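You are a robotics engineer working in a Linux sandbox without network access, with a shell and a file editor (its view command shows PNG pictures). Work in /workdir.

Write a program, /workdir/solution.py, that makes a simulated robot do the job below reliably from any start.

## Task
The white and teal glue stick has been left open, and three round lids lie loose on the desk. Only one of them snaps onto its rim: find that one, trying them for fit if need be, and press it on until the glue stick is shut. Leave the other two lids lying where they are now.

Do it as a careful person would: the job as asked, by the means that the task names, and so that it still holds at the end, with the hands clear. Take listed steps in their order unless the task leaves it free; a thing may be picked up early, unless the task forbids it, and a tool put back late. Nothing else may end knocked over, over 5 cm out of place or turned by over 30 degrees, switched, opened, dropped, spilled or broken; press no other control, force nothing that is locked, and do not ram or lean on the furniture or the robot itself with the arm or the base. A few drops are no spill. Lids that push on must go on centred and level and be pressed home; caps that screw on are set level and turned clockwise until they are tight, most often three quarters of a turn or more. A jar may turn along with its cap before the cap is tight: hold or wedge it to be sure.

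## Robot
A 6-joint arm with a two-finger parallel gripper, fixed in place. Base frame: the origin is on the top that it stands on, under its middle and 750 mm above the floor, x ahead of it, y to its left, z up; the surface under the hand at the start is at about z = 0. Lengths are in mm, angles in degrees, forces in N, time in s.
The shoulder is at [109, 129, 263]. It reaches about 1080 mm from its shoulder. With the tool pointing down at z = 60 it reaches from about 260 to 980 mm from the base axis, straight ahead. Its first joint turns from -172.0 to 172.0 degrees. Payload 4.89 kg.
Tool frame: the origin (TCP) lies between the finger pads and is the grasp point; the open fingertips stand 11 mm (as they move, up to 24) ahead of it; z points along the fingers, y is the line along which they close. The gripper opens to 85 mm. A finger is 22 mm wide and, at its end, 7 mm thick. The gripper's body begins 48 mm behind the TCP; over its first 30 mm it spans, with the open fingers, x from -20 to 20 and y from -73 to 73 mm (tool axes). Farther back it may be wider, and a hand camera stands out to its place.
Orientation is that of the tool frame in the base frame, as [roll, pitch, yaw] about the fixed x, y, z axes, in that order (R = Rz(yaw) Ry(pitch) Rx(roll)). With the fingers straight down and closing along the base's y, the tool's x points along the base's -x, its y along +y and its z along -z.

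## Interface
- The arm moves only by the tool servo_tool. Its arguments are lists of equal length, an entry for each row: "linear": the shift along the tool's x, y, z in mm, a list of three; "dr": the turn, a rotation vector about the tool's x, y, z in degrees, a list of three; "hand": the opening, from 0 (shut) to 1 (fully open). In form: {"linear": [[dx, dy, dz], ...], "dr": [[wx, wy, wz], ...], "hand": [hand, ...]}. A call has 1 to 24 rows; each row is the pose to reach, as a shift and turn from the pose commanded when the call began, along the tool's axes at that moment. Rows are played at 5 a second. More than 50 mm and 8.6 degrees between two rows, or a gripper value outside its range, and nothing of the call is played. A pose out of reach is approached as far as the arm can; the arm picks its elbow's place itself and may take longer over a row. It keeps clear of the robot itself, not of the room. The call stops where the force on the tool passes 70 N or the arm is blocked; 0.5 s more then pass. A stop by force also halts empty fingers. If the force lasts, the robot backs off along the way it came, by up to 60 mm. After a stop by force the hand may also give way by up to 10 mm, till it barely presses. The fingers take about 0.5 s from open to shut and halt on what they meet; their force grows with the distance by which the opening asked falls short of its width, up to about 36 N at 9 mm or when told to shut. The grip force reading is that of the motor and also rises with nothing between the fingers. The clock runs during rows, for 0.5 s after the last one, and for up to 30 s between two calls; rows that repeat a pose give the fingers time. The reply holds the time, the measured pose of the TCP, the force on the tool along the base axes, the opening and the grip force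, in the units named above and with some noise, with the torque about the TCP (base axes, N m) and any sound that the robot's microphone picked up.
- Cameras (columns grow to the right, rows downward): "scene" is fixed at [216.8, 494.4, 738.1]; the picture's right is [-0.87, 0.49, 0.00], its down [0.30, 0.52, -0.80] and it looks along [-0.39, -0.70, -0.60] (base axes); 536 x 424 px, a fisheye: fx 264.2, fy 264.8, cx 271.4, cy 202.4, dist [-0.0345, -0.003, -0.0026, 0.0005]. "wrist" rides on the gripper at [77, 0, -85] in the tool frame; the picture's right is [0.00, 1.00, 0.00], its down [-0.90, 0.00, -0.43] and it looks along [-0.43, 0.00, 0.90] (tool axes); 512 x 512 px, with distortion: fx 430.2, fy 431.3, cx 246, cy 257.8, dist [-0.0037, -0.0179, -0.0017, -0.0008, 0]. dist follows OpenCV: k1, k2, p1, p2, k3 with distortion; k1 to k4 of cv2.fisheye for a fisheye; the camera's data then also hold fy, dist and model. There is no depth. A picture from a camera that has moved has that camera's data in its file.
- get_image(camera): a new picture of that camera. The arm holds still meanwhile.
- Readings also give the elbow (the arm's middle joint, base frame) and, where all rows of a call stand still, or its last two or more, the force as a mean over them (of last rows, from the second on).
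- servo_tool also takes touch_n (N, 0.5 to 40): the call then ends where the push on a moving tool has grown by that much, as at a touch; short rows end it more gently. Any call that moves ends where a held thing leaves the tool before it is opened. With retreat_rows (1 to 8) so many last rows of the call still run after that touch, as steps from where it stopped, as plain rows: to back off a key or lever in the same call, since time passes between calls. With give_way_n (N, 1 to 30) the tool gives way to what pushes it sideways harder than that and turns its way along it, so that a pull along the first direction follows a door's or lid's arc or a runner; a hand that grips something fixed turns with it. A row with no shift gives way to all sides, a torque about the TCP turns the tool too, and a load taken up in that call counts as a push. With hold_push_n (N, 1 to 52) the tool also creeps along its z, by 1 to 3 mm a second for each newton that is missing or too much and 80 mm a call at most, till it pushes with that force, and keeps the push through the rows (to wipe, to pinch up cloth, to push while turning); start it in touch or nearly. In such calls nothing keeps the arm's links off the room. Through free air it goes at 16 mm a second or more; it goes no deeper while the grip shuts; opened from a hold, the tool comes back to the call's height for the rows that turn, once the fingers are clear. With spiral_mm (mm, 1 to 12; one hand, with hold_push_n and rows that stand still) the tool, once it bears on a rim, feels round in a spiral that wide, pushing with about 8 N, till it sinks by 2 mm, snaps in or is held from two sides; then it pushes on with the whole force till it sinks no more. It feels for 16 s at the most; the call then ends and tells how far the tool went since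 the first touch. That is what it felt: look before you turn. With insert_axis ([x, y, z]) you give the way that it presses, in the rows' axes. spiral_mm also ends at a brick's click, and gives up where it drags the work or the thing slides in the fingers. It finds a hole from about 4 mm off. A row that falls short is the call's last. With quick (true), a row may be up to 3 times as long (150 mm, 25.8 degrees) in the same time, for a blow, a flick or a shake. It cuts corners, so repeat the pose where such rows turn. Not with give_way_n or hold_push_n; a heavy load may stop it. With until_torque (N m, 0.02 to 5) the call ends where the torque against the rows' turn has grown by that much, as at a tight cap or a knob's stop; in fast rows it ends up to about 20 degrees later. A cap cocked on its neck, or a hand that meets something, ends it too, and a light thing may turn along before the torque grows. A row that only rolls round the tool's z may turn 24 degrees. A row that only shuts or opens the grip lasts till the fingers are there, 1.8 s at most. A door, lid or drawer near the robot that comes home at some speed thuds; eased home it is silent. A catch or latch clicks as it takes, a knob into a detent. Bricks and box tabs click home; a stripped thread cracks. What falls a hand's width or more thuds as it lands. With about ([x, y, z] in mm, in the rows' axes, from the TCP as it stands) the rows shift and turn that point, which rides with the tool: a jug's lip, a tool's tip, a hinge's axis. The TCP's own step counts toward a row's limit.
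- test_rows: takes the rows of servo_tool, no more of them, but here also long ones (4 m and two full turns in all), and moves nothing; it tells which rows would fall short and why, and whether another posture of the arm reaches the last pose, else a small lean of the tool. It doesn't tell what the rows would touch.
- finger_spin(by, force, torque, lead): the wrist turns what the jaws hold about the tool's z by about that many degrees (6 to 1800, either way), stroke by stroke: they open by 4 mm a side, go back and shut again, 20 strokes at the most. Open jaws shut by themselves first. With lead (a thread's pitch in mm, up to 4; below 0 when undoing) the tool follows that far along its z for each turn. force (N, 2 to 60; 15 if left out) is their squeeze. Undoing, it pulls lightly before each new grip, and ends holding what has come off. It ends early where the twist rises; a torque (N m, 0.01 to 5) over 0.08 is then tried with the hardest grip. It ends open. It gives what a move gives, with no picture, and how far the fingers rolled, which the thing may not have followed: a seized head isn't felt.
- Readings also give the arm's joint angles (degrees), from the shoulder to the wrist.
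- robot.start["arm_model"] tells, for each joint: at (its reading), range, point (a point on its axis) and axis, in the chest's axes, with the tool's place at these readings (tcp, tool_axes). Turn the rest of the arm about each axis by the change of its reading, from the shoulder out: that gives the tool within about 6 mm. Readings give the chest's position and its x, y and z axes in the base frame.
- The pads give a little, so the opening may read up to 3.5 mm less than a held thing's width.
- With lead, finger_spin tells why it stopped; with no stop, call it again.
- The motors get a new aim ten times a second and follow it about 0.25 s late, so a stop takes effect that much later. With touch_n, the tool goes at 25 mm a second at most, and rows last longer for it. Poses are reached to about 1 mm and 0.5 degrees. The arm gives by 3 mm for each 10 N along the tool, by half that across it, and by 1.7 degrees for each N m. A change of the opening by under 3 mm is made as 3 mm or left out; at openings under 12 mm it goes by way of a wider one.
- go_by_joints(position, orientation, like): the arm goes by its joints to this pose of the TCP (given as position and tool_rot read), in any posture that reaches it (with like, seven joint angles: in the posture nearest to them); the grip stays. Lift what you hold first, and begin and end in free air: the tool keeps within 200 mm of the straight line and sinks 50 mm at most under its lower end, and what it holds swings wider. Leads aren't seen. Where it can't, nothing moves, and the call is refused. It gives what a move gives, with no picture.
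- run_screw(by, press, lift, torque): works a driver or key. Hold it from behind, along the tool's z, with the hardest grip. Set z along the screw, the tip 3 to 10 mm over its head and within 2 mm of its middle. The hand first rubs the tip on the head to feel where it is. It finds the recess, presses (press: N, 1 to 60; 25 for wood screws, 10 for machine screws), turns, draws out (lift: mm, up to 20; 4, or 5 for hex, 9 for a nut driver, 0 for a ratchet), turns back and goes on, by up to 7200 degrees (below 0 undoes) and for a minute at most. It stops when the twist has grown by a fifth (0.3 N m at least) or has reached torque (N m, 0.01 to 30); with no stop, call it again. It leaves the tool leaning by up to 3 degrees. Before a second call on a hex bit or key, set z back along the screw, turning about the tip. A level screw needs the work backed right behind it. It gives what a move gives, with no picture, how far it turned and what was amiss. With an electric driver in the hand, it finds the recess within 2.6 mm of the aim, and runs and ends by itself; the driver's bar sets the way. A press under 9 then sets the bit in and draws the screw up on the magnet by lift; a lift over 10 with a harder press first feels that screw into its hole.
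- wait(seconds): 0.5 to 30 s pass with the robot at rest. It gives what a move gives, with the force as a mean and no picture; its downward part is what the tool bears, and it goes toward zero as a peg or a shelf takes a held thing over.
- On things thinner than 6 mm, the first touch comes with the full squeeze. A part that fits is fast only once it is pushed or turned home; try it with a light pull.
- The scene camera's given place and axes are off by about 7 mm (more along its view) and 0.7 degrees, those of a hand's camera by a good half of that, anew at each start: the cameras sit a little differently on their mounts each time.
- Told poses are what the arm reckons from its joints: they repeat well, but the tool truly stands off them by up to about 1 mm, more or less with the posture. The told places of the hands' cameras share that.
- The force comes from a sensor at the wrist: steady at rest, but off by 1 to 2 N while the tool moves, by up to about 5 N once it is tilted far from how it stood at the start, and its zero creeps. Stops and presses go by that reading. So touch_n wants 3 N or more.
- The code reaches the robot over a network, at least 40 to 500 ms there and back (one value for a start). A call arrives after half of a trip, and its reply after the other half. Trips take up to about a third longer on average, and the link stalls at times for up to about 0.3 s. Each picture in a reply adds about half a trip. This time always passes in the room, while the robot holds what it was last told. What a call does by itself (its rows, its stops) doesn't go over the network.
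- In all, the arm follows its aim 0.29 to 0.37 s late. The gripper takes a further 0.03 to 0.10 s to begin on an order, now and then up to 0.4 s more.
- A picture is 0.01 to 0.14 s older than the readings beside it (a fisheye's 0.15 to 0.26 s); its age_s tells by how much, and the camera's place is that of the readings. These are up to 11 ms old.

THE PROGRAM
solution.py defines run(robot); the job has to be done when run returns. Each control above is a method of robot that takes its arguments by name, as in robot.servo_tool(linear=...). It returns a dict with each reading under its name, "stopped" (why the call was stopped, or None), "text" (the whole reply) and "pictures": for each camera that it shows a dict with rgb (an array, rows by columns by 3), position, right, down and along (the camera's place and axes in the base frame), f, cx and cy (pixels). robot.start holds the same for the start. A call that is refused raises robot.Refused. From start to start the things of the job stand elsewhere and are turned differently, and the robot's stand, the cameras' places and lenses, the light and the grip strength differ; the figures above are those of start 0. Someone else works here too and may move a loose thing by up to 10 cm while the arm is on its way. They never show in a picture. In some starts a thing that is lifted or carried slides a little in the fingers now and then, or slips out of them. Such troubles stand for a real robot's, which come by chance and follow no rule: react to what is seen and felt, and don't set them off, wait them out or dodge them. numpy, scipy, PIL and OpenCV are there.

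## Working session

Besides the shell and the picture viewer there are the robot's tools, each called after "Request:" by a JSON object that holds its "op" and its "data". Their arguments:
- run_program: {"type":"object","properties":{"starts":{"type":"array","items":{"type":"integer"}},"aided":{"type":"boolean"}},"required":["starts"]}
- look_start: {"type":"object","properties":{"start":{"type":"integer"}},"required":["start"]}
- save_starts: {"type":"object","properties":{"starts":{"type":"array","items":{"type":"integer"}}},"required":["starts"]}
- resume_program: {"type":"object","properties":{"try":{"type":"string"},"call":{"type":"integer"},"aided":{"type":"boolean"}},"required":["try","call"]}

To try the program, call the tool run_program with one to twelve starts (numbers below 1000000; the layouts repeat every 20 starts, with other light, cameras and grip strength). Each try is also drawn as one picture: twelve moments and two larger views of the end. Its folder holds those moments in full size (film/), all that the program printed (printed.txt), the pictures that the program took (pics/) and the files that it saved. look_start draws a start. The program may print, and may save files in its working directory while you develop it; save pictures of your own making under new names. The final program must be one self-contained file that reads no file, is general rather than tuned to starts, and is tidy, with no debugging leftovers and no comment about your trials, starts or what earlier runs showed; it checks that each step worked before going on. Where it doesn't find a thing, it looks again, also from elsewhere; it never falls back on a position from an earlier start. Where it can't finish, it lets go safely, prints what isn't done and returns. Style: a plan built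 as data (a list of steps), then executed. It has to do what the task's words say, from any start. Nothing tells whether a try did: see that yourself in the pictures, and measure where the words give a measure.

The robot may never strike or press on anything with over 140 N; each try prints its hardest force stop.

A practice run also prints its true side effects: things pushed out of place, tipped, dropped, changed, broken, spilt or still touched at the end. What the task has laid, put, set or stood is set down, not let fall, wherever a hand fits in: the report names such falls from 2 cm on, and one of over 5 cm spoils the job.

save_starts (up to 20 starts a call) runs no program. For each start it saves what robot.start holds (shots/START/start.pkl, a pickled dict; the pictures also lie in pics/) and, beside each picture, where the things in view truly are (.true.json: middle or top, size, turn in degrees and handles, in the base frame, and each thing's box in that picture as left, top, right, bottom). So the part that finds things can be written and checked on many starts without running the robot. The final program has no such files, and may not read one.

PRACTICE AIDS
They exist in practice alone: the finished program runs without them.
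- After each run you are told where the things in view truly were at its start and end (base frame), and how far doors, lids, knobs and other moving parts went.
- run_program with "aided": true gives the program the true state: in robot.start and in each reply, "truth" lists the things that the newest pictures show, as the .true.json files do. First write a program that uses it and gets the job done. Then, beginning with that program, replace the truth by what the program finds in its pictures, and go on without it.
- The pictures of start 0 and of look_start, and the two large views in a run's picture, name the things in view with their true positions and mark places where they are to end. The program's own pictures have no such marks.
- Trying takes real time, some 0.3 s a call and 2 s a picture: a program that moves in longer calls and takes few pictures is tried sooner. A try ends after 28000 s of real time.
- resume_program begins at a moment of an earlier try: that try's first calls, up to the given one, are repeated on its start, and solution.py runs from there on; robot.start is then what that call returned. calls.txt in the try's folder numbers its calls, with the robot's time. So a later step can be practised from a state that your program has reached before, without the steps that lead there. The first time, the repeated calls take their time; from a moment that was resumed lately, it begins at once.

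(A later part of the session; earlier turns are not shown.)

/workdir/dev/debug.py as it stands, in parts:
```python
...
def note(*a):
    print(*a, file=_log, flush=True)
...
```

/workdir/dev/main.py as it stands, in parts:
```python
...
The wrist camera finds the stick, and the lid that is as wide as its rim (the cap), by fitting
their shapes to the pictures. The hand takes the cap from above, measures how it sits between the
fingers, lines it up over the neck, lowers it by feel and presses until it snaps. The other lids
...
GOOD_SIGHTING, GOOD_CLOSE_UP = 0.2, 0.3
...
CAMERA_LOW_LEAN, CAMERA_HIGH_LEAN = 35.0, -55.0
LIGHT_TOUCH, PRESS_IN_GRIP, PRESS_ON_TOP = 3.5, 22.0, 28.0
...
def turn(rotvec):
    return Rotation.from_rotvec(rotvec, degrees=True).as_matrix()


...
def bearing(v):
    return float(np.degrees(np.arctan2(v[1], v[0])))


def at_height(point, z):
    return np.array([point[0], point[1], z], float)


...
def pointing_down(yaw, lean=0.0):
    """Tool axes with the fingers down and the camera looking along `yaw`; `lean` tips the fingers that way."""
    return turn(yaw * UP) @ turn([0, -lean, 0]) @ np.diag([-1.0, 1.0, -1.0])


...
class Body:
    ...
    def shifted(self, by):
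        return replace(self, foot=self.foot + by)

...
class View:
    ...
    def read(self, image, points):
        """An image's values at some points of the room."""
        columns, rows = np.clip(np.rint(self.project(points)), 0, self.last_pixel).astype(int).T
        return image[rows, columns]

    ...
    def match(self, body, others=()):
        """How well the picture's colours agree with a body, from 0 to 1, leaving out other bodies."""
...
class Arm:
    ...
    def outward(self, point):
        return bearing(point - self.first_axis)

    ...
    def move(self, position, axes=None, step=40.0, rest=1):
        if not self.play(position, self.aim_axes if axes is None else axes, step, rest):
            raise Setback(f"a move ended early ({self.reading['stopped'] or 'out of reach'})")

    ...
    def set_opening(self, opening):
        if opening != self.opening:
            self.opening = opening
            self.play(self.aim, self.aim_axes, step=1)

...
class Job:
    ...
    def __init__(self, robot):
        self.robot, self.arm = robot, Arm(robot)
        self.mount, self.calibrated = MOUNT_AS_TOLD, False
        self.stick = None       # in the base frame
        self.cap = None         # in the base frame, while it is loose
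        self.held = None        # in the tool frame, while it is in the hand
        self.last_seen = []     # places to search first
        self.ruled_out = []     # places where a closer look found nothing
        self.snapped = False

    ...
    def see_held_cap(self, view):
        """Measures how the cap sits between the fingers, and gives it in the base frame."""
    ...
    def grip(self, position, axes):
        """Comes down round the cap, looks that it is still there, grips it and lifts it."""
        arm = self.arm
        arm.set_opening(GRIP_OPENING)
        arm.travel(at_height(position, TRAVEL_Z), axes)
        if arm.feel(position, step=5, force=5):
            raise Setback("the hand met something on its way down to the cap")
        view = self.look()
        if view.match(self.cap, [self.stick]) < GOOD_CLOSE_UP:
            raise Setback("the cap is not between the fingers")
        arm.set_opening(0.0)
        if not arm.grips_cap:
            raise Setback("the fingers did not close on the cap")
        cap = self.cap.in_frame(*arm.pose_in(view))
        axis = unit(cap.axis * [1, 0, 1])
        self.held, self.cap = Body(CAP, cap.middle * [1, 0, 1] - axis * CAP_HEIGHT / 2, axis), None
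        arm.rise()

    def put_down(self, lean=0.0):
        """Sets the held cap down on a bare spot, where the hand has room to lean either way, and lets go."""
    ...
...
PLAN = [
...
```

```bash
        """Looks at the glue stick from four places, which fixes both its place and the camera's mount."""
        views, bodies = [], []
        for swing, z, short, aside in ((0, 240, 0, 0), (-55, 140, 0, 40), (0, 140, -40, 0), (55, 140, 0, -40)):
            views.append(self.look_at(self.stick.foot, swing, z, short, aside))
            bodies.append(self.see_stick(views[-1]) or self.miss_stick())
        mount, foot, agreed = calibrate(views, bodies)
        if not agreed:
            raise Setback("the views of the glue stick disagree")
        self.mount, self.stick, self.calibrated = mount, Body(BARREL, foot, UP), True

    def measure_cap(self):
        """Looks at the cap from two sides, to be sure of its size and to learn how it stands or lies."""
        views = []
        for swing in (-45, 45):
            views.append(self.look_at(self.cap.middle, swing))
            self.see_stick(views[-1])
            found = self.see_cap(views[-1]) or self.miss_cap()
            self.cap = found[0].body
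        seen = max((fit(views, guess.body, ANY_POSE, [self.stick], (14, 7, 4, 2)) for guess in found[:4]),
                   key=lambda seen: seen.quality)
        if seen.quality < GOOD_CLOSE_UP:
            self.miss_cap()
        self.cap, self.lids = mouth_as_foot(views, seen.body), np.vstack([view.other_lids() for view in views])

    def right_cap(self):
        """Stands a fallen cap on its mouth by quarter turns, moving it first if the hand can't lean there."""
        for _ in range(4):
            cap, outward = self.cap, self.arm.outward(self.cap.middle)
            mouthward = [bearing(-cap.axis)] if cap.tilt < 140 else outward + np.array([70, -70, 110, -110, 0, 180])
            grips = [grip for way in mouthward
                     for grip in ((way, CAMERA_LOW_LEAN, CAMERA_HIGH_LEAN),
                                  (way + 180, CAMERA_HIGH_LEAN, CAMERA_LOW_LEAN))]
            grips += [(yaw, 0, 0) for yaw, _, _ in grips]
            grips = [grip for grip in grips if heading(grip[0]) @ heading(outward) > -0.4]
            poses = [(cap.middle - (22 if lean else 14.5) * axes[:, 2], axes)
                     for yaw, lean, _ in grips for axes in [pointing_down(yaw, lean)]]
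            number = self.choose(poses, [self.room(self.lids, *pose) for pose in poses], 5)
            self.grip(*poses[number])
            self.put_down(grips[number][2])
            self.measure_cap()
            if self.cap.tilt < 30:
                return
        raise Setback("the cap does not stay on its mouth")

    def take_cap(self):
        """Grips the cap from above, with the hand turned clear of its neighbours."""
        outward = self.arm.outward(self.cap.middle)
        poses = [(self.cap.middle + 10 * UP, pointing_down(outward + swing))
                 for swing in sorted(range(-110, 111, 10), key=abs)]
        self.grip(*poses[self.choose(poses, [self.room(self.lids, *pose) for pose in poses], 12)])
        self.see_held_cap(self.look())

    def slip_on(self):
        """Lowers the cap over the neck to just above the rim, lining it up anew wherever it catches."""
        arm = self.arm
        for distance, way in FEELERS:
            cap, offset = self.hover()
            if arm.feel(arm.aim + offset + (NECK_TOP_Z + 2.5 - cap.foot[2]) * UP, step=4):
                continue
            for nudges_left in (2, 1, 0):
                view = self.look()
                cap = self.held.from_frame(*arm.pose_in(view))
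                offset = self.offset_from_neck(view, cap) + distance * heading(way)
                if np.linalg.norm(offset) < 0.4 or not nudges_left:
                    break
                arm.nudge(cap.foot, offset)
            if not arm.feel(arm.aim + (RIM_Z + 4 - cap.foot[2]) * UP, step=1.5):
                return
        raise Setback("the cap keeps catching on the neck")

    def press(self, force):
        """Presses down from 4 mm above home, and notes a snap. Tells whether something bore the push."""
        arm = self.arm
        met = arm.feel(arm.aim - (7 + GIVE_PER_NEWTON * force) * UP, step=1.0, force=force)
        self.snapped = arm.heard_snap
        return met or arm.push - arm.idle_push > force / 3

    def press_in_grip(self):
        if not (self.press(PRESS_IN_GRIP) or self.snapped):
            raise Setback("the cap did not meet the rim")

    def let_go(self):
        """Takes the load off and opens by stages, so that the fingers don't flick what they leave."""
        arm = self.arm
        arm.ease_off()
        self.cap, self.held = self.held.from_frame(arm.position, arm.axes), None
        for opening in (arm.reading["gripper_width"] + 1.5, 31.0, GRIP_OPENING):
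            arm.set_opening(opening)
        self.make_ready()

    def check_seated(self):
        """Looks that the glue stick stands upright with the cap down on its rim."""
        for swing in (0, -50, 50):
            seen = self.see_stick(self.look_at(self.stick.foot, swing, z=170, short=0), SHUT_STICK)
            if seen and abs(seen.foot[2]) < 3:
                return
        raise Setback("the cap is not seen down on the rim")

    def press_on_top(self):
        """Presses a cap that sits loose on the rim home with the shut fingertips."""
        arm, home_z = self.arm, RIM_Z + CAP_HEIGHT + FINGERTIP
        arm.set_opening(0.0)
        arm.travel(at_height(self.stick.foot, TRAVEL_Z), pointing_down(arm.outward(self.stick.foot)))
        if arm.feel(at_height(arm.aim, home_z + 4), step=3):
            raise Setback("the cap stands too high on the neck")
        borne = self.press(PRESS_ON_TOP)
        self.snapped |= borne and arm.position[2] < home_z + 0.5
        arm.ease_off()
        arm.move(at_height(arm.aim, TRAVEL_Z), step=10)
        if not self.snapped:
            raise Setback("the cap does not snap on")
        self.make_ready()
        self.check_seated()

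    def give_up(self):
        """Leaves the cap standing safely and the hand clear."""
        if self.held and self.snapped:
            self.let_go()
        self.make_ready()
        if self.held:
            self.put_down()


class Step(NamedTuple):
    name: str
    action: Callable
    needed: Callable


PLAN = [
    Step("free the hand", Job.make_ready, lambda job: not (job.held and job.snapped)),
    Step("find the glue stick and its cap", Job.search, lambda job: not (job.stick and (job.cap or job.held))),
    Step("measure the glue stick", Job.measure_stick, lambda job: not job.calibrated),
    Step("measure the cap", Job.measure_cap, lambda job: job.cap and not job.snapped),
    Step("stand the cap up", Job.right_cap, lambda job: job.cap and not job.snapped and job.cap.tilt >= 30),
    Step("take the cap", Job.take_cap, lambda job: job.cap and not job.snapped and not job.cap_is_seated),
    Step("slip the cap over the neck", Job.slip_on, lambda job: job.held and not job.snapped),
    Step("press the cap home", Job.press_in_grip, lambda job: job.held and not job.snapped),
    Step("let go of the cap", Job.let_go, lambda job: job.held),
    Step("see the cap on the rim", Job.check_seated, lambda job: True),
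    Step("press on the cap's top", Job.press_on_top, lambda job: not job.snapped),
]


def run(robot):
    job = Job(robot)
    for _ in range(ATTEMPTS):
        try:
            for step in PLAN:
                if step.needed(job):
                    step.action(job)
        except (Setback, robot.Refused) as trouble:
            print(f"Could not {step.name}: {trouble}.")
        else:
            print("The glue stick is shut.")
            return
    try:
        job.give_up()
    except (Setback, robot.Refused) as trouble:
        print(f"Could not set the cap down and clear the hand: {trouble}.")
    print("Not done: the cap snapped on, but the glue stick was not seen standing shut." if job.snapped
          else "Not done: the glue stick is still open.")
E
cat > dev/debug.py <<'E'


_run = run
_log = open('log.txt', 'w')
def note(*a):
    print(*a, file=_log, flush=True)
class _Spy:
    def __init__(s, robot):
        s._r = robot; s.start = robot.start; s.Refused = robot.Refused; s.n = 0; s.last = None; s.hook = None
    def __getattr__(s, name):
        f = getattr(s._r, name)
        def g(**kw):
            if s.hook: kw = s.hook(s, name, kw) or kw
            r = f(**kw); s.n += 1
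            if r.get('stopped') or r.get('heard'):
                note(f'[{s.n}] t={r.get("clock")} heard={r.get("heard")} pos={r.get("position")} F={r.get("ft_force")} w={r.get("gripper_width")} stopped={str(r.get("stopped"))[:110]}')
            if name == 'test_rows' and r.get('would fall short'): note(f'[{s.n}] short', r['would fall short'][:90])
            if name == 'get_image':
                t = [(x['name'][-3:], x['centre'], x.get('tilt')) for x in r.get('truth', []) if 'glue' in x['name']]
                note(f'[{s.n}] picture', t if t != s.last else '')
                s.last = t
            return r
        return g
def _show(x):
    if isinstance(x, Sighting): return f'{_show(x.body)} q{x.quality:.2f}'
    if isinstance(x, Body): return f'{x.foot} {x.axis}'
    if isinstance(x, list): return ' | '.join(_show(y) for y in x[:2])
    return str(x)
def _wrap(owner, name, tell):
    f = getattr(owner, name) if owner else globals()[name]
    def g(*a, **k):
        r = f(*a, **k); t = tell(a, r)
        if t: note(' ', name, t)
        return r
    setattr(owner, name, g) if owner else globals().__setitem__(name, g)
_wrap(Job, 'sightings', lambda a, r: {CAP: 'cap', OPEN_STICK: 'open', SHUT_STICK: 'shut'}[a[2][0].shape] + ' ' + _show(r))
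_wrap(None, 'fit', lambda a, r: len(a[0]) > 1 and _show(r))
_wrap(None, 'fit_between_pads', lambda a, r: f'q{r.quality:.2f}')
_wrap(None, 'calibrate', lambda a, r: _show(r))
_wrap(Job, 'see_held_cap', lambda a, r: _show(a[0].held))
_wrap(Job, 'offset_from_neck', lambda a, r: f'{r[:2]} z={a[2].foot[2]:.1f}')
_wrap(Job, 'choose', lambda a, r: f'{r} of {len(a[1])} room {a[2][r]:.1f} at {a[1][r][0]} z-axis {a[1][r][1][:, 2]}')
_wrap(Job, 'press', lambda a, r: f'{r} snapped={a[0].snapped} pos={a[0].arm.position} push={a[0].arm.push}')
_wrap(View, 'shade_of_foot', lambda a, r: f'{r:.2f}')
_match = View.match
def _grip(f):
    def g(job, *a):
        def m(v, *b):
            r = _match(v, *b); note('  between fingers', round(r, 2)); return r
        View.match = m
        try: return f(job, *a)
        finally: View.match = _match; note('  gripped', job.arm.reading['gripper_width'], job.arm.reading['grasp_force'])
    return g
Job.grip = _grip(Job.grip)
def _step(s):
    def g(job):
        note('==', s.name)
        try: s.action(job)
        except Exception as e:
            note('setback:', repr(e)); raise
    return s._replace(action=g)
PLAN[:] = [_step(s) for s in PLAN]
def run(robot):
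    np.set_printoptions(suppress=True, precision=2)
    spy = _Spy(robot)
    if 'inject' in globals(): inject(spy)
    _run(spy)
E
cat > dev/t8.py <<'E'
import sys; sys.path.insert(0,'/workdir/dev')
from load import *
from main import *
import os,re,time
class R: pass
st=pickle.load(open('/workdir/shots/0/start.pkl','rb')); R.start=st
def nums(s): return np.array([float(x) for x in re.findall(r'-?\d+\.?\d*(?:e-?\d+)?',s)])
# far views: true and false sightings
T=[];F=[];TS=[];FS=[]
for run in sorted(os.listdir('/workdir/runs')):
    if run[:3] not in('010','011','016'): continue
    L=open(f'/workdir/runs/{run}/log.txt').read()
    s=nums(re.search(r"\('ick', \[[^]]*\]",L).group(0)); c=nums(re.search(r"\('cap', \[[^]]*\]",L).group(0))
    for p in pics(run)[:6]:
        v=View(p,MOUNT_AS_TOLD); j=Job(R)
        t0=time.time()
        for x in j.sightings(v,[Body(OPEN_STICK,ORIGIN,UP)],None,NEAR_DESK,[]):
            (TS if flat_distance(x.body.foot,s)<30 else FS).append((round(x.quality,2),run,p['file'],x.body.foot))
        for known in (None,Body(BARREL,at_height(s,0),UP)):
            j.stick=known
            if known:
                j.see_stick(v)
            f=j.see_cap(v)
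            t=[x for x in f if flat_distance(x.body.middle,c)<35]; o=[x for x in f if flat_distance(x.body.middle,c)>=35]
            if t and known: T.append((round(t[0].quality,2),round(t[0].body.tilt)))
            if o: F.append((round(o[0].quality,2),run,p['file'],o[0].body.middle,round(o[0].body.tilt),known is not None, round(flat_distance(o[0].body.middle,s)), t and round(t[0].quality,2)))
print('time',time.time()-t0)
print('true cap',len(T),np.percentile([t[0] for t in T],[0,10,50,90]),'lying best',sum(t[1]>30 for t in T))
print('false cap',len(F)); [print(' ',*f) for f in sorted(F,key=lambda f:-f[0])[:14]]
print('true stick',len(TS),np.percentile([t[0] for t in TS],[0,10,50,90])); print('false stick',len(FS)); [print(' ',*f) for f in sorted(FS,key=lambda f:-f[0])[:8]]
E
python3 dev/t8.py
```

```text
time 0.2860558032989502
true cap 111 [0.21 0.35 0.61 0.74] lying best 2
false cap 2
  0.24 011_start14 000 [571.23 356.37  16.53] 90 False 419 0.48
  0.24 011_start14 000 [571.23 356.37  16.53] 90 True 419 0.48
true stick 118 [0.21 0.28 0.44 0.55]
false stick 2
  0.21 016_start24 000 [854.05 294.38  -1.53]
  0.2 011_start11 000 [859.94 302.02   4.63]
```

```bash
cd /workdir; python3 - <<'E'
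s=open('dev/main.py').read()
s=s.replace('''        self.last_seen = []     # places to search first
''','''        self.lids = None        # points on the other lids round the loose cap
        self.last_seen = []     # places to search first
''')
open('dev/main.py','w').write(s)
E
cat dev/main.py dev/debug.py > solution.py; python3 -c "import ast;ast.parse(open('solution.py').read())"; wc -l dev/main.py
```

```text
903 dev/main.py
```

Request:
{"op": "run_program", "data": {"starts": [12,24], "aided": true}}

```text
start 12: the program ran to its end; ended at 58 s after 35 calls; force stops 0; side effects: none; picture: runs/017_start12/film.png
truly, at the start (base frame, mm): glue stick middle [371.0, 111.0, 41.0], turned -168.0 degrees
truly, at the end (base frame, mm): glue stick middle [371.0, 111.0, 41.0], turned -168.0 degrees; glue stick cap middle [371.0, 111.0, 80.0], turned 19.0 degrees; lid middle [511.0, 30.0, 8.0], turned 0.0 degrees; self-adhesive button middle [475.0, 271.0, 4.0], turned 20.0 degrees; short piece of twine middle [463.0, 291.0, 3.0]; film strip paper middle [210.0, 243.0, 0.0], its own corners [[202.0, 216.0, 0.0], [234.0, 227.0, 0.0], [219.0, 270.0, 0.0], [186.0, 260.0, 0.0]], 100% lying open; paper camera middle [188.0, 243.0, 2.0], its own corners [[166.0, 225.0, 2.0], [192.0, 214.0, 2.0], [210.0, 261.0, 2.0], [185.0, 272.0, 3.0]], 100% lying open; lid middle [161.0, 10.0, 8.0], turned 0.0 degrees; heart sticker middle [500.0, 303.0, 2.0], turned 0.0 degrees; black paper offcut middle [164.0, 216.0, 0.0], its own corners [[157.0, 175.0, 0.0], [199.0, 208.0, 0.0], [175.0, 254.0, 0.0], [123.0, 226.0, 0.0]], 100% lying open; brown tape roll middle [264.0, 337.0, 3.0], turned 0.0 degrees; round paper tag middle [171.0, 277.0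, 3.0], its own corners [[152.0, 257.0, 2.0], [192.0, 257.0, 3.0], [190.0, 297.0, 4.0], [149.0, 297.0, 3.0]], 100% lying open; seat ticket middle [139.0, 242.0, 2.0], its own corners [[117.0, 230.0, 2.0], [164.0, 235.0, 2.0], [161.0, 252.0, 2.0], [114.0, 251.0, 2.0]], 100% lying open; white tape roll middle [132.0, 244.0, 7.0], turned 0.0 degrees; backing card middle [148.0, 269.0, 2.0], its own corners [[77.0, 222.0, 1.0], [204.0, 208.0, 1.0], [220.0, 314.0, 3.0], [89.0, 331.0, 4.0]], 100% lying open; paper ticket middle [131.0, 245.0, 2.0], its own corners [[123.0, 226.0, 2.0], [153.0, 245.0, 2.0], [140.0, 264.0, 3.0], [110.0, 244.0, 2.0]], 100% lying open
The glue stick is shut.

start 24: the program ran to its end; ended at 60 s after 40 calls; force stops 0; side effects: none; picture: runs/017_start24/film.png
truly, at the start (base frame, mm): glue stick middle [544.0, 51.0, 41.0], turned -166.0 degrees; self-adhesive button middle [475.0, 271.0, 4.0], turned 20.0 degrees; short piece of twine middle [463.0, 291.0, 3.0]; lid middle [371.0, 10.0, 8.0], turned 0.0 degrees; heart sticker middle [500.0, 303.0, 2.0], turned 0.0 degrees; film strip paper middle [210.0, 243.0, 0.0], its own corners [[202.0, 216.0, 0.0], [234.0, 227.0, 0.0], [219.0, 270.0, 0.0], [186.0, 260.0, 0.0]], 100% lying open; brown tape roll middle [264.0, 337.0, 3.0], turned 0.0 degrees; glue stick cap middle [570.0, 10.0, 18.0], turned 0.0 degrees; paper camera middle [188.0, 243.0, 2.0], its own corners [[166.0, 225.0, 2.0], [192.0, 214.0, 2.0], [210.0, 261.0, 2.0], [185.0, 272.0, 3.0]], 100% lying open; long piece of twine middle [580.0, 328.0, 5.0]; scrapbook page middle [520.0, 346.0, 2.0], turned -5.0 degrees; paper clock face middle [184.0, 245.0, 1.0], its own corners [[170.0, 231.0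, 1.0], [199.0, 231.0, 1.0], [198.0, 260.0, 2.0], [169.0, 260.0, 2.0]], 100% lying open; paper film frame middle [194.0, 282.0, 3.0], its own corners [[188.0, 267.0, 2.0], [206.0, 271.0, 2.0], [199.0, 296.0, 3.0], [181.0, 292.0, 3.0]], 100% lying open; black paper offcut middle [164.0, 216.0, 0.0], its own corners [[157.0, 175.0, 0.0], [199.0, 208.0, 0.0], [175.0, 254.0, 0.0], [123.0, 226.0, 0.0]], 100% lying open; round paper tag middle [171.0, 277.0, 3.0], its own corners [[152.0, 257.0, 2.0], [192.0, 257.0, 3.0], [190.0, 297.0, 4.0], [149.0, 297.0, 3.0]], 100% lying open; small paper flag middle [157.0, 224.0, 2.0], its own corners [[159.0, 220.0, 2.0], [161.0, 220.0, 2.0], [164.0, 228.0, 2.0], [143.0, 227.0, 2.0]], 100% lying open
truly, at the end (base frame, mm): glue stick middle [545.0, 51.0, 41.0], turned -166.0 degrees; glue stick cap middle [545.0, 51.0, 80.0], turned 45.0 degrees; lid middle [721.0, 30.0, 8.0], turned 0.0 degrees; lid middle [371.0, 10.0, 8.0], turned 0.0 degrees; self-adhesive button middle [475.0, 271.0, 4.0], turned 20.0 degrees; heart sticker middle [500.0, 303.0, 2.0], turned 0.0 degrees; long piece of twine middle [580.0, 328.0, 5.0]; scrapbook page middle [520.0, 346.0, 2.0], turned -5.0 degrees; ticket booth sticker middle [631.0, 333.0, 6.0], turned 0.0 degrees; film strip paper middle [210.0, 243.0, 0.0], its own corners [[202.0, 216.0, 0.0], [234.0, 227.0, 0.0], [219.0, 270.0, 0.0], [186.0, 260.0, 0.0]], 100% lying open; brown tape roll middle [264.0, 337.0, 3.0], turned 0.0 degrees; paper camera middle [188.0, 243.0, 2.0], its own corners [[166.0, 225.0, 2.0], [192.0, 214.0, 2.0], [210.0, 261.0, 2.0], [185.0, 272.0, 3.0]], 100% lying open; paper clock face middle [184.0, 245.0, 1.0], its own corners [[170.0, 231.0, 1.0], [199.0,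 231.0, 1.0], [198.0, 260.0, 2.0], [169.0, 260.0, 2.0]], 100% lying open; star sticker middle [450.0, 453.0, 3.0], turned 0.0 degrees; black paper offcut middle [164.0, 216.0, 0.0], its own corners [[157.0, 175.0, 0.0], [199.0, 208.0, 0.0], [175.0, 254.0, 0.0], [123.0, 226.0, 0.0]], 100% lying open
The glue stick is shut.
```

```bash
cd /workdir; sed -n '/== measure the cap/,$p' runs/017_start12/log.txt | cut -c1-150; grep -E "choose|between fing|shade|setback|fit " runs/017_start24/log.txt | cut -c1-150
```

```text
== measure the cap
[12] picture 
  sightings open 
  sightings cap [567.81  12.82   3.72] [0. 0. 1.] q0.45 | [567.13  13.37   5.25] [0. 0. 1.] q0.44
[14] picture 
  sightings open 
  sightings cap [568.86   9.93   1.99] [0. 0. 1.] q0.42 | [568.99  10.06   1.63] [0. 0. 1.] q0.42
  fit [569.31  11.06  -0.92] [0.02 0.   1.  ] q0.45
  fit [569.31  11.06  -0.92] [0.02 0.   1.  ] q0.45
  shade_of_foot 1.00
== take the cap
  choose 0 of 23 room 23.3 at [569.69  11.11  26.83] z-axis [ 0.  0. -1.]
[19] picture 
  between fingers 0.81
  gripped 24.4 25.8
[22] picture [('ick', [371.0, 111.0, 41.0], 0), ('cap', [570.0, 11.0, 138.0], 0)]
  fit_between_pads q0.57
  see_held_cap [-0.8   1.17 25.02] [-0. -0. -1.]
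== slip the cap over the neck
[24] picture [('ick', [371.0, 111.0, 41.0], 0), ('cap', [370.0, 111.0, 126.0], 0)]
  fit_between_pads q0.46
  see_held_cap [-0.81  1.2  25.04] [-0. -0. -1.]
  sightings open [370.73 112.39  -0.2 ] [0. 0. 1.] q0.52 | [370.73 112.39  -0.2 ] [0. 0. 1.] q0.52
  offset_from_neck [0.46 0.09] z=107.9
[26] picture [('ick', [371.0, 111.0, 41.0], 0), ('cap', [371.0, 111.0, 95.0], 0)]
  sightings open [370.95 112.29  -0.24] [0. 0. 1.] q0.69
  offset_from_neck [-0.27 -0.16] z=77.2
== press the cap home
[28] t=49.1 heard=snap pos=[371.0, 110.6, 87.0] F=[-0.7, -0.2, 1.3] w=24.4 stopped=stopped in row 11: the force on the tool changed by as much as was 
  press True snapped=True pos=[371.  110.6  87. ] push=1.3
== let go of the cap
== see the cap on the rim
[35] picture [('ick', [371.0, 111.0, 41.0], 0), ('cap', [371.0, 111.0, 80.0], 0)]
  sightings shut [370.62 111.57   0.21] [0. 0. 1.] q0.61 | [370.62 111.57   0.21] [0. 0. 1.] q0.61
  fit [569.65   8.4   -0.55] [0.02 0.01 1.  ] q0.44
  fit [569.64   8.39  -0.55] [0.02 0.01 1.  ] q0.44
  shade_of_foot 0.97
  choose 7 of 23 room 13.4 at [569.99   8.51  27.2 ] z-axis [ 0.  0. -1.]
  between fingers 0.88
```

```bash
cd /workdir; python3 - <<'E'
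s=open('dev/main.py').read()
s=s.replace("if view.match(self.cap, [self.stick]) < GOOD_CLOSE_UP:","if view.match(self.cap, [self.stick]) < 0.5:")
open('dev/main.py','w').write(s)
import pickle
for i in range(20):
    st=pickle.load(open(f'shots/{i}/start.pkl','rb')); print(i,st['position'],round(st['pictures']['wrist']['f'],1),end='; ')
E
cat > dev/inject.py <<'E'


def _once(owner, name, before=None, after=None, skip=0):
    f = getattr(owner, name); n = [0]
    def g(job, *a, **k):
        n[0] += 1; now = n[0] == skip + 1
        if now and before: note('INJECT before', name); before(job)
        r = f(job, *a, **k)
        if now and after: note('INJECT after', name); after(job)
        return r
    setattr(owner, name, g)
def _drop(job, by=(0, 0, 0), lean=0):
    arm = job.arm
    arm.move(arm.aim + by, arm.aim_axes @ turn([0, lean, 0]))
    arm.set_opening(34.); arm.move(at_height(arm.aim, 150)); arm.set_opening(0.)
def _quarter(job, way):
    cap = job.cap
    axes = pointing_down(way, CAMERA_LOW_LEAN)
    job.grip(cap.middle - 22 * axes[:, 2], axes); job.put_down(CAMERA_HIGH_LEAN); job.measure_cap()
def _to_upside(job):
    _quarter(job, 70)
    cap = job.cap; way = bearing(cap.axis)
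    if abs(way - job.arm.outward(cap.middle)) < 110: lean, after = CAMERA_LOW_LEAN, CAMERA_HIGH_LEAN
    else: way, lean, after = way + 180, CAMERA_HIGH_LEAN, CAMERA_LOW_LEAN
    axes = pointing_down(way, lean)
    job.grip(cap.middle - 22 * axes[:, 2], axes); job.put_down(after); job.measure_cap()
def _shift(what, by):
    return lambda job: setattr(job, what, getattr(job, what).shifted(np.array(by, float)))
def _set(**k): globals().update(k)
SCENES = {
    'transit': lambda: _once(Job, 'hover', before=lambda j: _drop(j, (-50, 20, 0))),
    'tumble': lambda: _once(Job, 'hover', before=lambda j: _drop(j, (-50, 20, 0), 45)),
    'seated': lambda: _once(Job, 'hover', after=lambda j: (_drop(j, (0, 0, -10)), j.see_held_cap(None))),
    'perched': lambda: _once(Job, 'hover', after=lambda j: (_drop(j, (2.5, 0, -15)), j.see_held_cap(None))),
    'edge': lambda: _once(Job, 'hover', after=lambda j: (_drop(j, (8, 5, 0)), j.see_held_cap(None))),
    'weak': lambda: _set(PRESS_IN_GRIP=5.0),
    'stick': lambda: _once(Job, 'hover', before=_shift('stick', (70, -60, 0))),
    'cap': lambda: _once(Job, 'measure_cap', after=_shift('cap', (30, -50, 0))),
    'lying': lambda: _once(Job, 'measure_cap', after=lambda j: _quarter(j, 70)),
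    'upside': lambda: _once(Job, 'measure_cap', after=_to_upside),
}
def inject(spy):
    import pickle
    _, layout = min((np.linalg.norm(np.subtract(pickle.load(open(f'/workdir/shots/{i}/start.pkl', 'rb'))['position'], spy.start['position'])), i) for i in CHOSEN)
    note('SCENE', CHOSEN[layout]); print('scene', CHOSEN[layout])
    SCENES[CHOSEN[layout]]()
    PLAN[:] = [s._replace(action=(lambda job, s=s: (note('==', s.name), _try(job))[1]) if False else s.action) for s in PLAN]
E
python3 - <<'E'
s=open('/workdir/dev/inject.py').read()
s=s[:s.index("    PLAN[:] = [s._replace")]
open('/workdir/dev/inject.py','w').write(s)
s=open('/workdir/dev/debug.py').read()
s=s.replace("try: s.action(job)","try: getattr(job, s.action.__name__)()")
open('/workdir/dev/debug.py','w').write(s)
E
cat > dev/build.sh <<'E'
#!/bin/bash
cd /workdir
if [ -n "$1" ]; then (cat dev/main.py dev/debug.py dev/inject.py; echo "CHOSEN = $1") > solution.py; else cat dev/main.py dev/debug.py > solution.py; fi
python3 -c "import ast;ast.parse(open('solution.py').read())"
E
chmod +x dev/build.sh; dev/build.sh "{13:'seated',14:'perched',17:'weak',9:'lying'}"
```

```text
0 [442.7, -3.3, 335.7] 430.2; 1 [449.4, -175.1, 306.9] 430.2; 2 [504.4, 221.9, 268.5] 430.2; 3 [455.6, 16.6, 307.6] 430.2; 4 [581.2, -282.0, 296.0] 430.2; 5 [568.7, 251.3, 290.6] 430.2; 6 [385.0, 213.8, 352.3] 430.2; 7 [481.2, 425.2, 358.4] 430.2; 8 [520.8, -78.2, 272.1] 430.2; 9 [366.6, -336.1, 259.7] 430.2; 10 [610.1, -68.7, 318.3] 430.2; 11 [491.6, 212.0, 345.3] 430.2; 12 [520.0, -364.4, 286.6] 430.2; 13 [478.3, 155.4, 283.0] 430.2; 14 [611.1, 126.0, 312.1] 430.2; 15 [439.0, 306.6, 350.7] 430.2; 16 [616.1, -65.2, 340.0] 430.2; 17 [477.0, 191.8, 296.4] 430.2; 18 [467.1, -34.0, 323.1] 430.2; 19 [225.6, -404.4, 276.0] 430.2; 
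```

Request:
{"op": "run_program", "data": {"starts": [13,14,17,9], "aided": true}}

```text
start 13: the program ran to its end; ended at 209 s after 107 calls; force stops 0; side effects: none; picture: runs/018_start13/film.png
truly, at the start (base frame, mm): glue stick middle [393.0, -19.0, 41.0], turned 174.0 degrees; self-adhesive button middle [475.0, 271.0, 4.0], turned 20.0 degrees; short piece of twine middle [463.0, 291.0, 3.0]; glue stick cap middle [570.0, 10.0, 18.0], turned 0.0 degrees; heart sticker middle [500.0, 303.0, 2.0], turned 0.0 degrees; lid middle [320.0, 59.0, 8.0], turned 0.0 degrees; lid middle [670.0, 79.0, 8.0], turned 0.0 degrees; long piece of twine middle [580.0, 328.0, 5.0]; scrapbook page middle [520.0, 346.0, 2.0], turned -5.0 degrees; ticket booth sticker middle [631.0, 333.0, 6.0], turned 0.0 degrees; star sticker middle [450.0, 453.0, 3.0], turned 0.0 degrees
truly, at the end (base frame, mm): glue stick middle [393.0, -19.0, 41.0], turned 174.0 degrees; glue stick cap middle [393.0, -19.0, 80.0], turned -82.0 degrees; lid middle [320.0, 59.0, 8.0], turned 0.0 degrees; lid middle [670.0, 79.0, 8.0], turned 0.0 degrees; self-adhesive button middle [475.0, 271.0, 4.0], turned 20.0 degrees; short piece of twine middle [463.0, 291.0, 3.0]; heart sticker middle [500.0, 303.0, 2.0], turned 0.0 degrees; long piece of twine middle [580.0, 328.0, 5.0]; scrapbook page middle [520.0, 346.0, 2.0], turned -5.0 degrees
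scene seated
Could not slip the cap over the neck: the cap has left the fingers.
Could not measure the cap: the cap is not where it was seen.
Could not find the glue stick and its cap: no lid as wide as the rim is in view.
The glue stick is shut.

start 14: the program ran to its end; ended at 195 s after 109 calls; force stops 0; side effects: none; picture: runs/018_start14/film.png
truly, at the start (base frame, mm): lid middle [670.0, 132.0, 8.0], turned 0.0 degrees; glue stick cap middle [570.0, 10.0, 18.0], turned 0.0 degrees; self-adhesive button middle [475.0, 271.0, 4.0], turned 20.0 degrees; long piece of twine middle [580.0, 328.0, 5.0]; ticket booth sticker middle [631.0, 333.0, 6.0], turned 0.0 degrees; heart sticker middle [500.0, 303.0, 2.0], turned 0.0 degrees; scrapbook page middle [520.0, 346.0, 2.0], turned -5.0 degrees; short piece of twine middle [463.0, 291.0, 3.0]; self-adhesive button middle [835.0, 320.0, 3.0], turned 0.0 degrees
truly, at the end (base frame, mm): glue stick middle [366.0, -9.0, 41.0], turned 176.0 degrees; glue stick cap middle [366.0, -9.0, 80.0], turned 104.0 degrees; lid middle [320.0, 112.0, 8.0], turned 0.0 degrees; self-adhesive button middle [475.0, 271.0, 4.0], turned 20.0 degrees; short piece of twine middle [463.0, 291.0, 3.0]; lid middle [670.0, 132.0, 8.0], turned 0.0 degrees; heart sticker middle [500.0, 303.0, 2.0], turned 0.0 degrees; long piece of twine middle [580.0, 328.0, 5.0]; scrapbook page middle [520.0, 346.0, 2.0], turned -5.0 degrees
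scene perched
Could not slip the cap over the neck: the cap has left the fingers.
Could not stand the cap up: a move ended early (stopped in row 7: the held thing left the tool; the commanded pose is now the measured one).
The glue stick is shut.

start 17: the program ran to its end; ended at 73 s after 49 calls; force stops 0; side effects: none; picture: runs/018_start17/film.png
truly, at the start (base frame, mm): glue stick middle [346.0, 83.0, 41.0], turned 48.0 degrees; self-adhesive button middle [475.0, 271.0, 4.0], turned 20.0 degrees; short piece of twine middle [463.0, 291.0, 3.0]; heart sticker middle [500.0, 303.0, 2.0], turned 0.0 degrees; long piece of twine middle [580.0, 328.0, 5.0]; scrapbook page middle [520.0, 346.0, 2.0], turned -5.0 degrees; glue stick cap middle [570.0, 10.0, 18.0], turned 0.0 degrees; ticket booth sticker middle [631.0, 333.0, 6.0], turned 0.0 degrees; lid middle [320.0, -35.0, 8.0], turned 0.0 degrees; lid middle [670.0, -15.0, 8.0], turned 0.0 degrees
truly, at the end (base frame, mm): glue stick middle [347.0, 83.0, 41.0], turned 48.0 degrees; glue stick cap middle [347.0, 83.0, 80.0], turned 16.0 degrees; lid middle [320.0, -35.0, 8.0], turned 0.0 degrees; short piece of twine middle [463.0, 291.0, 3.0]; lid middle [670.0, -15.0, 8.0], turned 0.0 degrees; scrapbook page middle [520.0, 346.0, 2.0], turned -5.0 degrees; long piece of twine middle [580.0, 328.0, 5.0]
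scene weak
The glue stick is shut.

start 9: the program ran to its end; ended at 136 s after 75 calls; force stops 0; side effects: none; picture: runs/018_start9/film.png
truly, at the start (base frame, mm): glue stick middle [355.0, -53.0, 41.0], turned 45.0 degrees; lid middle [270.0, -52.0, 8.0], turned 0.0 degrees; glue stick cap middle [520.0, 10.0, 18.0], turned 0.0 degrees
truly, at the end (base frame, mm): glue stick middle [354.0, -53.0, 41.0], turned 45.0 degrees; glue stick cap middle [354.0, -53.0, 80.0], turned -18.0 degrees; lid middle [270.0, -52.0, 8.0], turned 0.0 degrees; lid middle [620.0, -32.0, 8.0], turned 0.0 degrees; brown tape roll middle [214.0, 337.0, 3.0], turned 0.0 degrees
scene lying
Could not measure the cap: a move ended early (stopped in row 6: the held thing left the tool; the commanded pose is now the measured one).
The glue stick is shut.
```

```bash
cd /workdir; sed -n '/INJECT/,$p' runs/018_start13/log.txt | grep -vE "sightings (cap|open) $|picture $" | cut -c1-135 | head -75; echo; sed -n '/== press the cap home/,$p' runs/018_start17/log.txt | cut -c1-135
```

```text
INJECT after hover
setback: Setback('the cap has left the fingers')
== free the hand
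== find the glue stick and its cap
[32] picture [('ick', [393.0, -19.0, 41.0], 0), ('cap', [410.0, -45.0, 13.0], 90)]
  sightings cap [391.99 -44.29  10.4 ] [ 1.   -0.08  0.  ] q0.71 | [427.32 -47.2    9.91] [-1.    0.08  0.  ] q0.63
== measure the cap
  sightings open [392.8  -19.29  -0.78] [0. 0. 1.] q0.38 | [392.66 -19.15  -0.32] [0. 0. 1.] q0.32
  sightings cap [392.66 -44.55  10.8 ] [ 1.   -0.07  0.  ] q0.34 | [392.67 -44.57  10.76] [ 1.   -0.07  0.  ] q0.34
  sightings open [392.13 -19.26   0.57] [0. 0. 1.] q0.45 | [392.13 -19.26   0.57] [0. 0. 1.] q0.45
  sightings cap [393.07 -43.4    9.85] [ 1.   -0.07  0.  ] q0.65 | [393.08 -43.39   9.83] [ 1.   -0.07  0.  ] q0.64
  fit [392.24 -44.11  11.79] [ 1.   -0.07  0.01] q0.29
  fit [392.24 -44.11  11.79] [ 1.   -0.07  0.01] q0.29
  fit [427.42 -46.56  12.06] [-1.    0.07 -0.  ] q0.27
setback: Setback('the cap is not where it was seen')
== free the hand
== find the glue stick and its cap
[44] picture [('ick', [393.0, -19.0, 41.0], 0)]
[48] picture [('ick', [393.0, -19.0, 41.0], 0), ('cap', [410.0, -45.0, 13.0], 90)]
[50] picture [('ick', [393.0, -19.0, 41.0], 0)]
setback: Setback('no lid as wide as the rim is in view')
== free the hand
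== find the glue stick and its cap
[54] picture [('ick', [393.0, -19.0, 41.0], 0), ('cap', [410.0, -45.0, 13.0], 90)]
  sightings cap [391.56 -44.39  10.71] [ 1.   -0.08  0.  ] q0.71 | [426.99 -47.35   9.74] [-1.    0.08  0.  ] q0.64
== measure the cap
  sightings open [392.79 -19.36  -0.86] [0. 0. 1.] q0.39 | [392.78 -19.36  -0.84] [0. 0. 1.] q0.39
  sightings cap [392.53 -44.53  11.14] [ 1.   -0.07  0.  ] q0.35 | [392.7  -44.48  10.75] [ 1.   -0.08  0.  ] q0.30
  sightings open [392.42 -19.11   0.38] [0. 0. 1.] q0.47 | [392.42 -19.1    0.38] [0. 0. 1.] q0.47
  sightings cap [393.32 -43.49   9.82] [ 1.   -0.07  0.  ] q0.66 | [393.33 -43.49   9.81] [ 1.   -0.07  0.  ] q0.66
  fit [392.26 -44.16  11.95] [ 1.   -0.07  0.01] q0.30
  fit [392.26 -44.16  11.95] [ 1.   -0.07  0.01] q0.30
  fit [427.45 -46.55  12.4 ] [-1.    0.06 -0.01] q0.29
  shade_of_foot 0.07
== stand the cap up
  choose 0 of 2 room -1.0 at [427.94 -46.67  24.81] z-axis [-0.82  0.06 -0.57]
  between fingers 0.83
  gripped 24.8 23.9
[68] picture [('ick', [393.0, -19.0, 41.0], 0), ('cap', [427.0, -46.0, 259.0], 35)]
  choose 17 of 68 room 25.8 at [481.87 -87.11  35.71] z-axis [ 0.29  0.5  -0.82]
[72] t=144.4 heard=None pos=[481.7, -86.9, 33.8] F=[-0.1, 0.4, -0.4] w=24.3 stopped=stopped in row 7: the force on the tool changed by 
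[80] picture [('ick', [393.0, -19.0, 41.0], 0), ('cap', [487.0, -78.0, 18.0], 0)]
  sightings open [391.72 -18.38  -0.22] [0. 0. 1.] q0.57 | [391.72 -18.38  -0.22] [0. 0. 1.] q0.57
  sightings cap [484.76 -76.47   4.41] [0. 0. 1.] q0.52 | [484.96 -76.36   4.28] [-0.01 -0.01  1.  ] q0.52
  sightings open [391.91 -18.17  -0.05] [0. 0. 1.] q0.50 | [391.91 -18.17  -0.05] [0. 0. 1.] q0.50
  sightings cap [485.26 -79.47   1.82] [0. 0. 1.] q0.43 | [484.89 -79.7    2.62] [0. 0. 1.] q0.41
  fit [485.99 -78.67  -0.44] [ 0.01 -0.    1.  ] q0.50
  fit [485.99 -78.67  -0.44] [ 0.01 -0.    1.  ] q0.50
  fit [477.94 -84.98  -0.77] [0.81 0.54 0.21] q0.02
  shade_of_foot 1.00
== take the cap
  choose 0 of 23 room 20.5 at [486.18 -78.74  27.31] z-axis [ 0.  0. -1.]
  between fingers 0.88
  gripped 24.8 23.7
[90] picture [('ick', [393.0, -19.0, 41.0], 0), ('cap', [487.0, -79.0, 135.0], 0)]
  fit_between_pads q0.60
  see_held_cap [-0.68 -0.14 27.81] [ 0.01  0.   -1.  ]
== slip the cap over the neck
[92] picture [('ick', [393.0, -19.0, 41.0], 0), ('cap', [392.0, -19.0, 126.0], 0)]
  fit_between_pads q0.59
  see_held_cap [-0.64 -0.17 27.71] [ 0.01  0.   -1.  ]
  sightings open [392.56 -19.19  -0.1 ] [0. 0. 1.] q0.54 | [392.56 -19.19  -0.1 ] [0. 0. 1.] q0.54
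  offset_from_neck [0.3  0.03] z=108.2
[94] picture [('ick', [393.0, -19.0, 41.0], 0), ('cap', [392.0, -18.0, 95.0], 0)]
  sightings open [392.67 -19.17  -0.28] [0. 0. 1.] q0.70
  offset_from_neck [ 1.13 -0.98] z=77.4
[96] picture [('ick', [393.0, -19.0, 41.0], 0), ('cap', [393.0, -20.0, 95.0], 0)]
  sightings open [392.44 -18.89  -0.14] [0. 0. 1.] q0.73
  offset_from_neck [-0.61  0.74] z=77.1
[98] picture [('ick', [393.0, -19.0, 41.0], 0), ('cap', [393.0, -18.0, 95.0], 0)]
  sightings open [392.59 -19.19  -0.36] [0. 0. 1.] q0.71
  offset_from_neck [ 0.04 -0.58] z=77.0
== press the cap home
[100] t=198.1 heard=snap pos=[393.1, -18.7, 89.5] F=[-0.2, -0.4, 0.2] w=24.3 stopped=stopped in row 12: the force on the tool changed b
  press True snapped=True pos=[393.1 -18.7  89.5] push=0.2

== press the cap home
[32] t=48.5 heard=None pos=[346.7, 81.8, 89.7] F=[0.1, 0.1, 1.7] w=24.3 stopped=stopped in row 7: the force on the tool changed by as m
  press True snapped=False pos=[346.7  81.8  89.7] push=1.7
== let go of the cap
== see the cap on the rim
[39] picture [('ick', [346.0, 83.0, 41.0], 0), ('cap', [346.0, 83.0, 81.0], 0)]
  sightings shut [345.75  81.1    1.98] [0. 0. 1.] q0.58 | [345.75  81.1    1.98] [0. 0. 1.] q0.58
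== press on the cap's top
[43] t=66.2 heard=snap pos=[347.1, 81.2, 121.0] F=[-0.9, 0.0, 4.2] w=0.0 stopped=stopped in row 17: the force on the tool changed by as
  press True snapped=True pos=[347.1  81.2 121. ] push=4.2
[49] picture [('ick', [347.0, 83.0, 41.0], 0), ('cap', [347.0, 83.0, 80.0], 0)]
  sightings shut [347.01  81.18   0.02] [0. 0. 1.] q0.63 | [347.01  81.18   0.02] [0. 0. 1.] q0.63
```

```bash
cd /workdir; sed -n '/INJECT/,$p' runs/018_start9/log.txt | grep -vE "sightings|picture $" | cut -c1-135 | head -32; echo; sed -n '/INJECT/,$p' runs/018_start14/log.txt | grep -vE "sightings|picture $" | cut -c1-135 | head -60
```

```text
INJECT after measure_cap
  between fingers 0.75
  gripped 24.5 29.6
[21] t=37.8 heard=thud pos=[515.1, -3.4, 214.8] F=[0.2, 0.0, -0.3] w=0.0 stopped=stopped in row 6: the held thing left the tool; the co
setback: Setback('a move ended early (stopped in row 6: the held thing left the tool; the commanded pose is now the measured one)')
== free the hand
== find the glue stick and its cap
[25] picture [('ick', [355.0, -53.0, 41.0], 0), ('cap', [464.0, -100.0, 13.0], 90)]
== measure the cap
  fit [ 456.35 -116.94   11.8 ] [ 0.44  0.9  -0.01] q0.50
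  fit [ 456.34 -116.94   11.81] [ 0.44  0.9  -0.01] q0.50
  fit [ 456.3  -116.93   12.  ] [ 0.44  0.9  -0.02] q0.49
  shade_of_foot 0.41
== stand the cap up
  choose 0 of 4 room 35.2 at [469.8  -89.72  29.64] z-axis [-0.25 -0.51 -0.82]
  between fingers 0.85
  gripped 24.8 30.0
[38] picture [('ick', [355.0, -53.0, 41.0], 0), ('cap', [472.0, -90.0, 262.0], 56)]
  choose 0 of 60 room 27.1 at [ 472.2  -107.58   30.1 ] z-axis [-0.11  0.81 -0.57]
[42] t=83.1 heard=None pos=[472.3, -107.7, 29.5] F=[0.8, 0.0, -0.2] w=24.8 stopped=stopped in row 7: the force on the tool changed by a
[50] picture [('ick', [355.0, -53.0, 41.0], 0), ('cap', [470.0, -94.0, 18.0], 0)]
  fit [469.8  -94.92  -1.4 ] [ 0.01 -0.    1.  ] q0.50
  fit [469.8  -94.92  -1.4 ] [ 0.01 -0.    1.  ] q0.49
  shade_of_foot 0.99
== take the cap
  choose 0 of 23 room 26.6 at [470.06 -94.96  26.35] z-axis [ 0.  0. -1.]
  between fingers 0.85
  gripped 24.8 29.8
[60] picture [('ick', [355.0, -53.0, 41.0], 0), ('cap', [470.0, -95.0, 136.0], 0)]
  fit_between_pads q0.66
  see_held_cap [-0.56 -1.39 26.78] [-0.  0. -1.]
== slip the cap over the neck

INJECT after hover
setback: Setback('the cap has left the fingers')
== free the hand
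== find the glue stick and its cap
[36] picture [('ick', [367.0, -9.0, 41.0], 0), ('cap', [602.0, -41.0, 13.0], 90)]
== measure the cap
[38] picture [('cap', [602.0, -41.0, 13.0], 90)]
  fit [604.54 -57.98  11.19] [-0.13  0.99  0.02] q0.69
  fit [604.54 -57.98  11.19] [-0.13  0.99  0.02] q0.69
  fit [604.54 -57.98  11.19] [-0.13  0.99  0.02] q0.69
  shade_of_foot 0.93
== stand the cap up
  choose 0 of 4 room 24.2 at [600.53 -27.88  29.52] z-axis [ 0.08 -0.57 -0.82]
  between fingers 0.86
  gripped 24.8 24.4
[49] picture [('cap', [601.0, -28.0, 258.0], 55)]
  choose 0 of 78 room 48.8 at [606.06 -45.91  31.11] z-axis [-0.24  0.78 -0.57]
[51] t=91.3 heard=thud pos=[603.9, -38.4, 197.9] F=[0.3, 0.2, 0.9] w=0.0 stopped=stopped in row 7: the held thing left the tool; the co
setback: Setback('a move ended early (stopped in row 7: the held thing left the tool; the commanded pose is now the measured one)')
== free the hand
== find the glue stick and its cap
[55] picture [('cap', [326.0, 49.0, 13.0], 90)]
[57] picture [('ick', [367.0, -9.0, 41.0], 0), ('cap', [326.0, 49.0, 13.0], 90)]
== measure the cap
  fit [308.68  46.75  11.76] [0.99 0.17 0.  ] q0.65
  fit [308.68  46.75  11.76] [0.99 0.17 0.  ] q0.65
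  fit [308.68  46.75  11.76] [0.99 0.17 0.  ] q0.66
  shade_of_foot 0.37
== stand the cap up
[62] short row 2 (row 2: the arm would meet the robot's body; short by 56.0 mm and 0.0 degrees; no cl
  choose 0 of 2 room -12.7 at [343.94  52.81  24.43] z-axis [-0.81 -0.14 -0.57]
[68] picture [('ick', [367.0, -11.0, 42.0], 3), ('cap', [326.0, 49.0, 13.0], 90)]
  between fingers 0.8
  gripped 24.4 24.6
[72] picture [('ick', [367.0, -9.0, 41.0], 0), ('cap', [342.0, 52.0, 259.0], 35)]
[73] short row 1, 2 (row 1: the arm would meet the robot's body; short by 90.0 mm and 26.0 degrees; a
[74] short row 1, 2 (row 1: the arm would meet the robot's body; short by 94.0 mm and 23.0 degrees; n
[75] short row 2 (row 2: the arm would meet the robot's body; short by 70.0 mm and 0.0 degrees; no cl
  choose 36 of 46 room 26.7 at [273.3  208.43  35.53] z-axis [ 0.51 -0.27 -0.82]
[79] t=140.4 heard=None pos=[273.1, 207.4, 34.1] F=[0.2, 0.6, 1.7] w=24.4 stopped=stopped in row 6: the force on the tool changed by as
[86] picture [('cap', [284.0, 202.0, 18.0], 0)]
  fit [283.75 201.95  -0.92] [0.01 0.   1.  ] q0.40
  fit [283.76 201.95  -0.92] [0.01 0.   1.  ] q0.40
  shade_of_foot 0.99
== take the cap
  choose 0 of 23 room 21.8 at [283.95 202.01  26.83] z-axis [ 0.  0. -1.]
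  between fingers 0.71
  gripped 24.4 24.7
[96] picture [('cap', [285.0, 203.0, 136.0], 0)]
  fit_between_pads q0.43
  see_held_cap [-1.47  0.65 27.33] [ 0.01 -0.   -1.  ]
== slip the cap over the neck
[98] picture [('ick', [367.0, -9.0, 41.0], 0), ('cap', [366.0, -10.0, 126.0], 0)]
  fit_between_pads q0.48
  see_held_cap [-1.13  0.53 26.61] [ 0.02 -0.   -1.  ]
  offset_from_neck [0.07 0.69] z=108.4
[100] picture [('ick', [367.0, -9.0, 41.0], 0), ('cap', [367.0, -9.0, 95.0], 0)]
  offset_from_neck [0.09 0.05] z=77.3
== press the cap home
[102] t=184.3 heard=snap pos=[366.6, -9.6, 88.8] F=[0.0, 0.0, 0.9] w=24.4 stopped=stopped in row 11: the force on the tool changed by a
```

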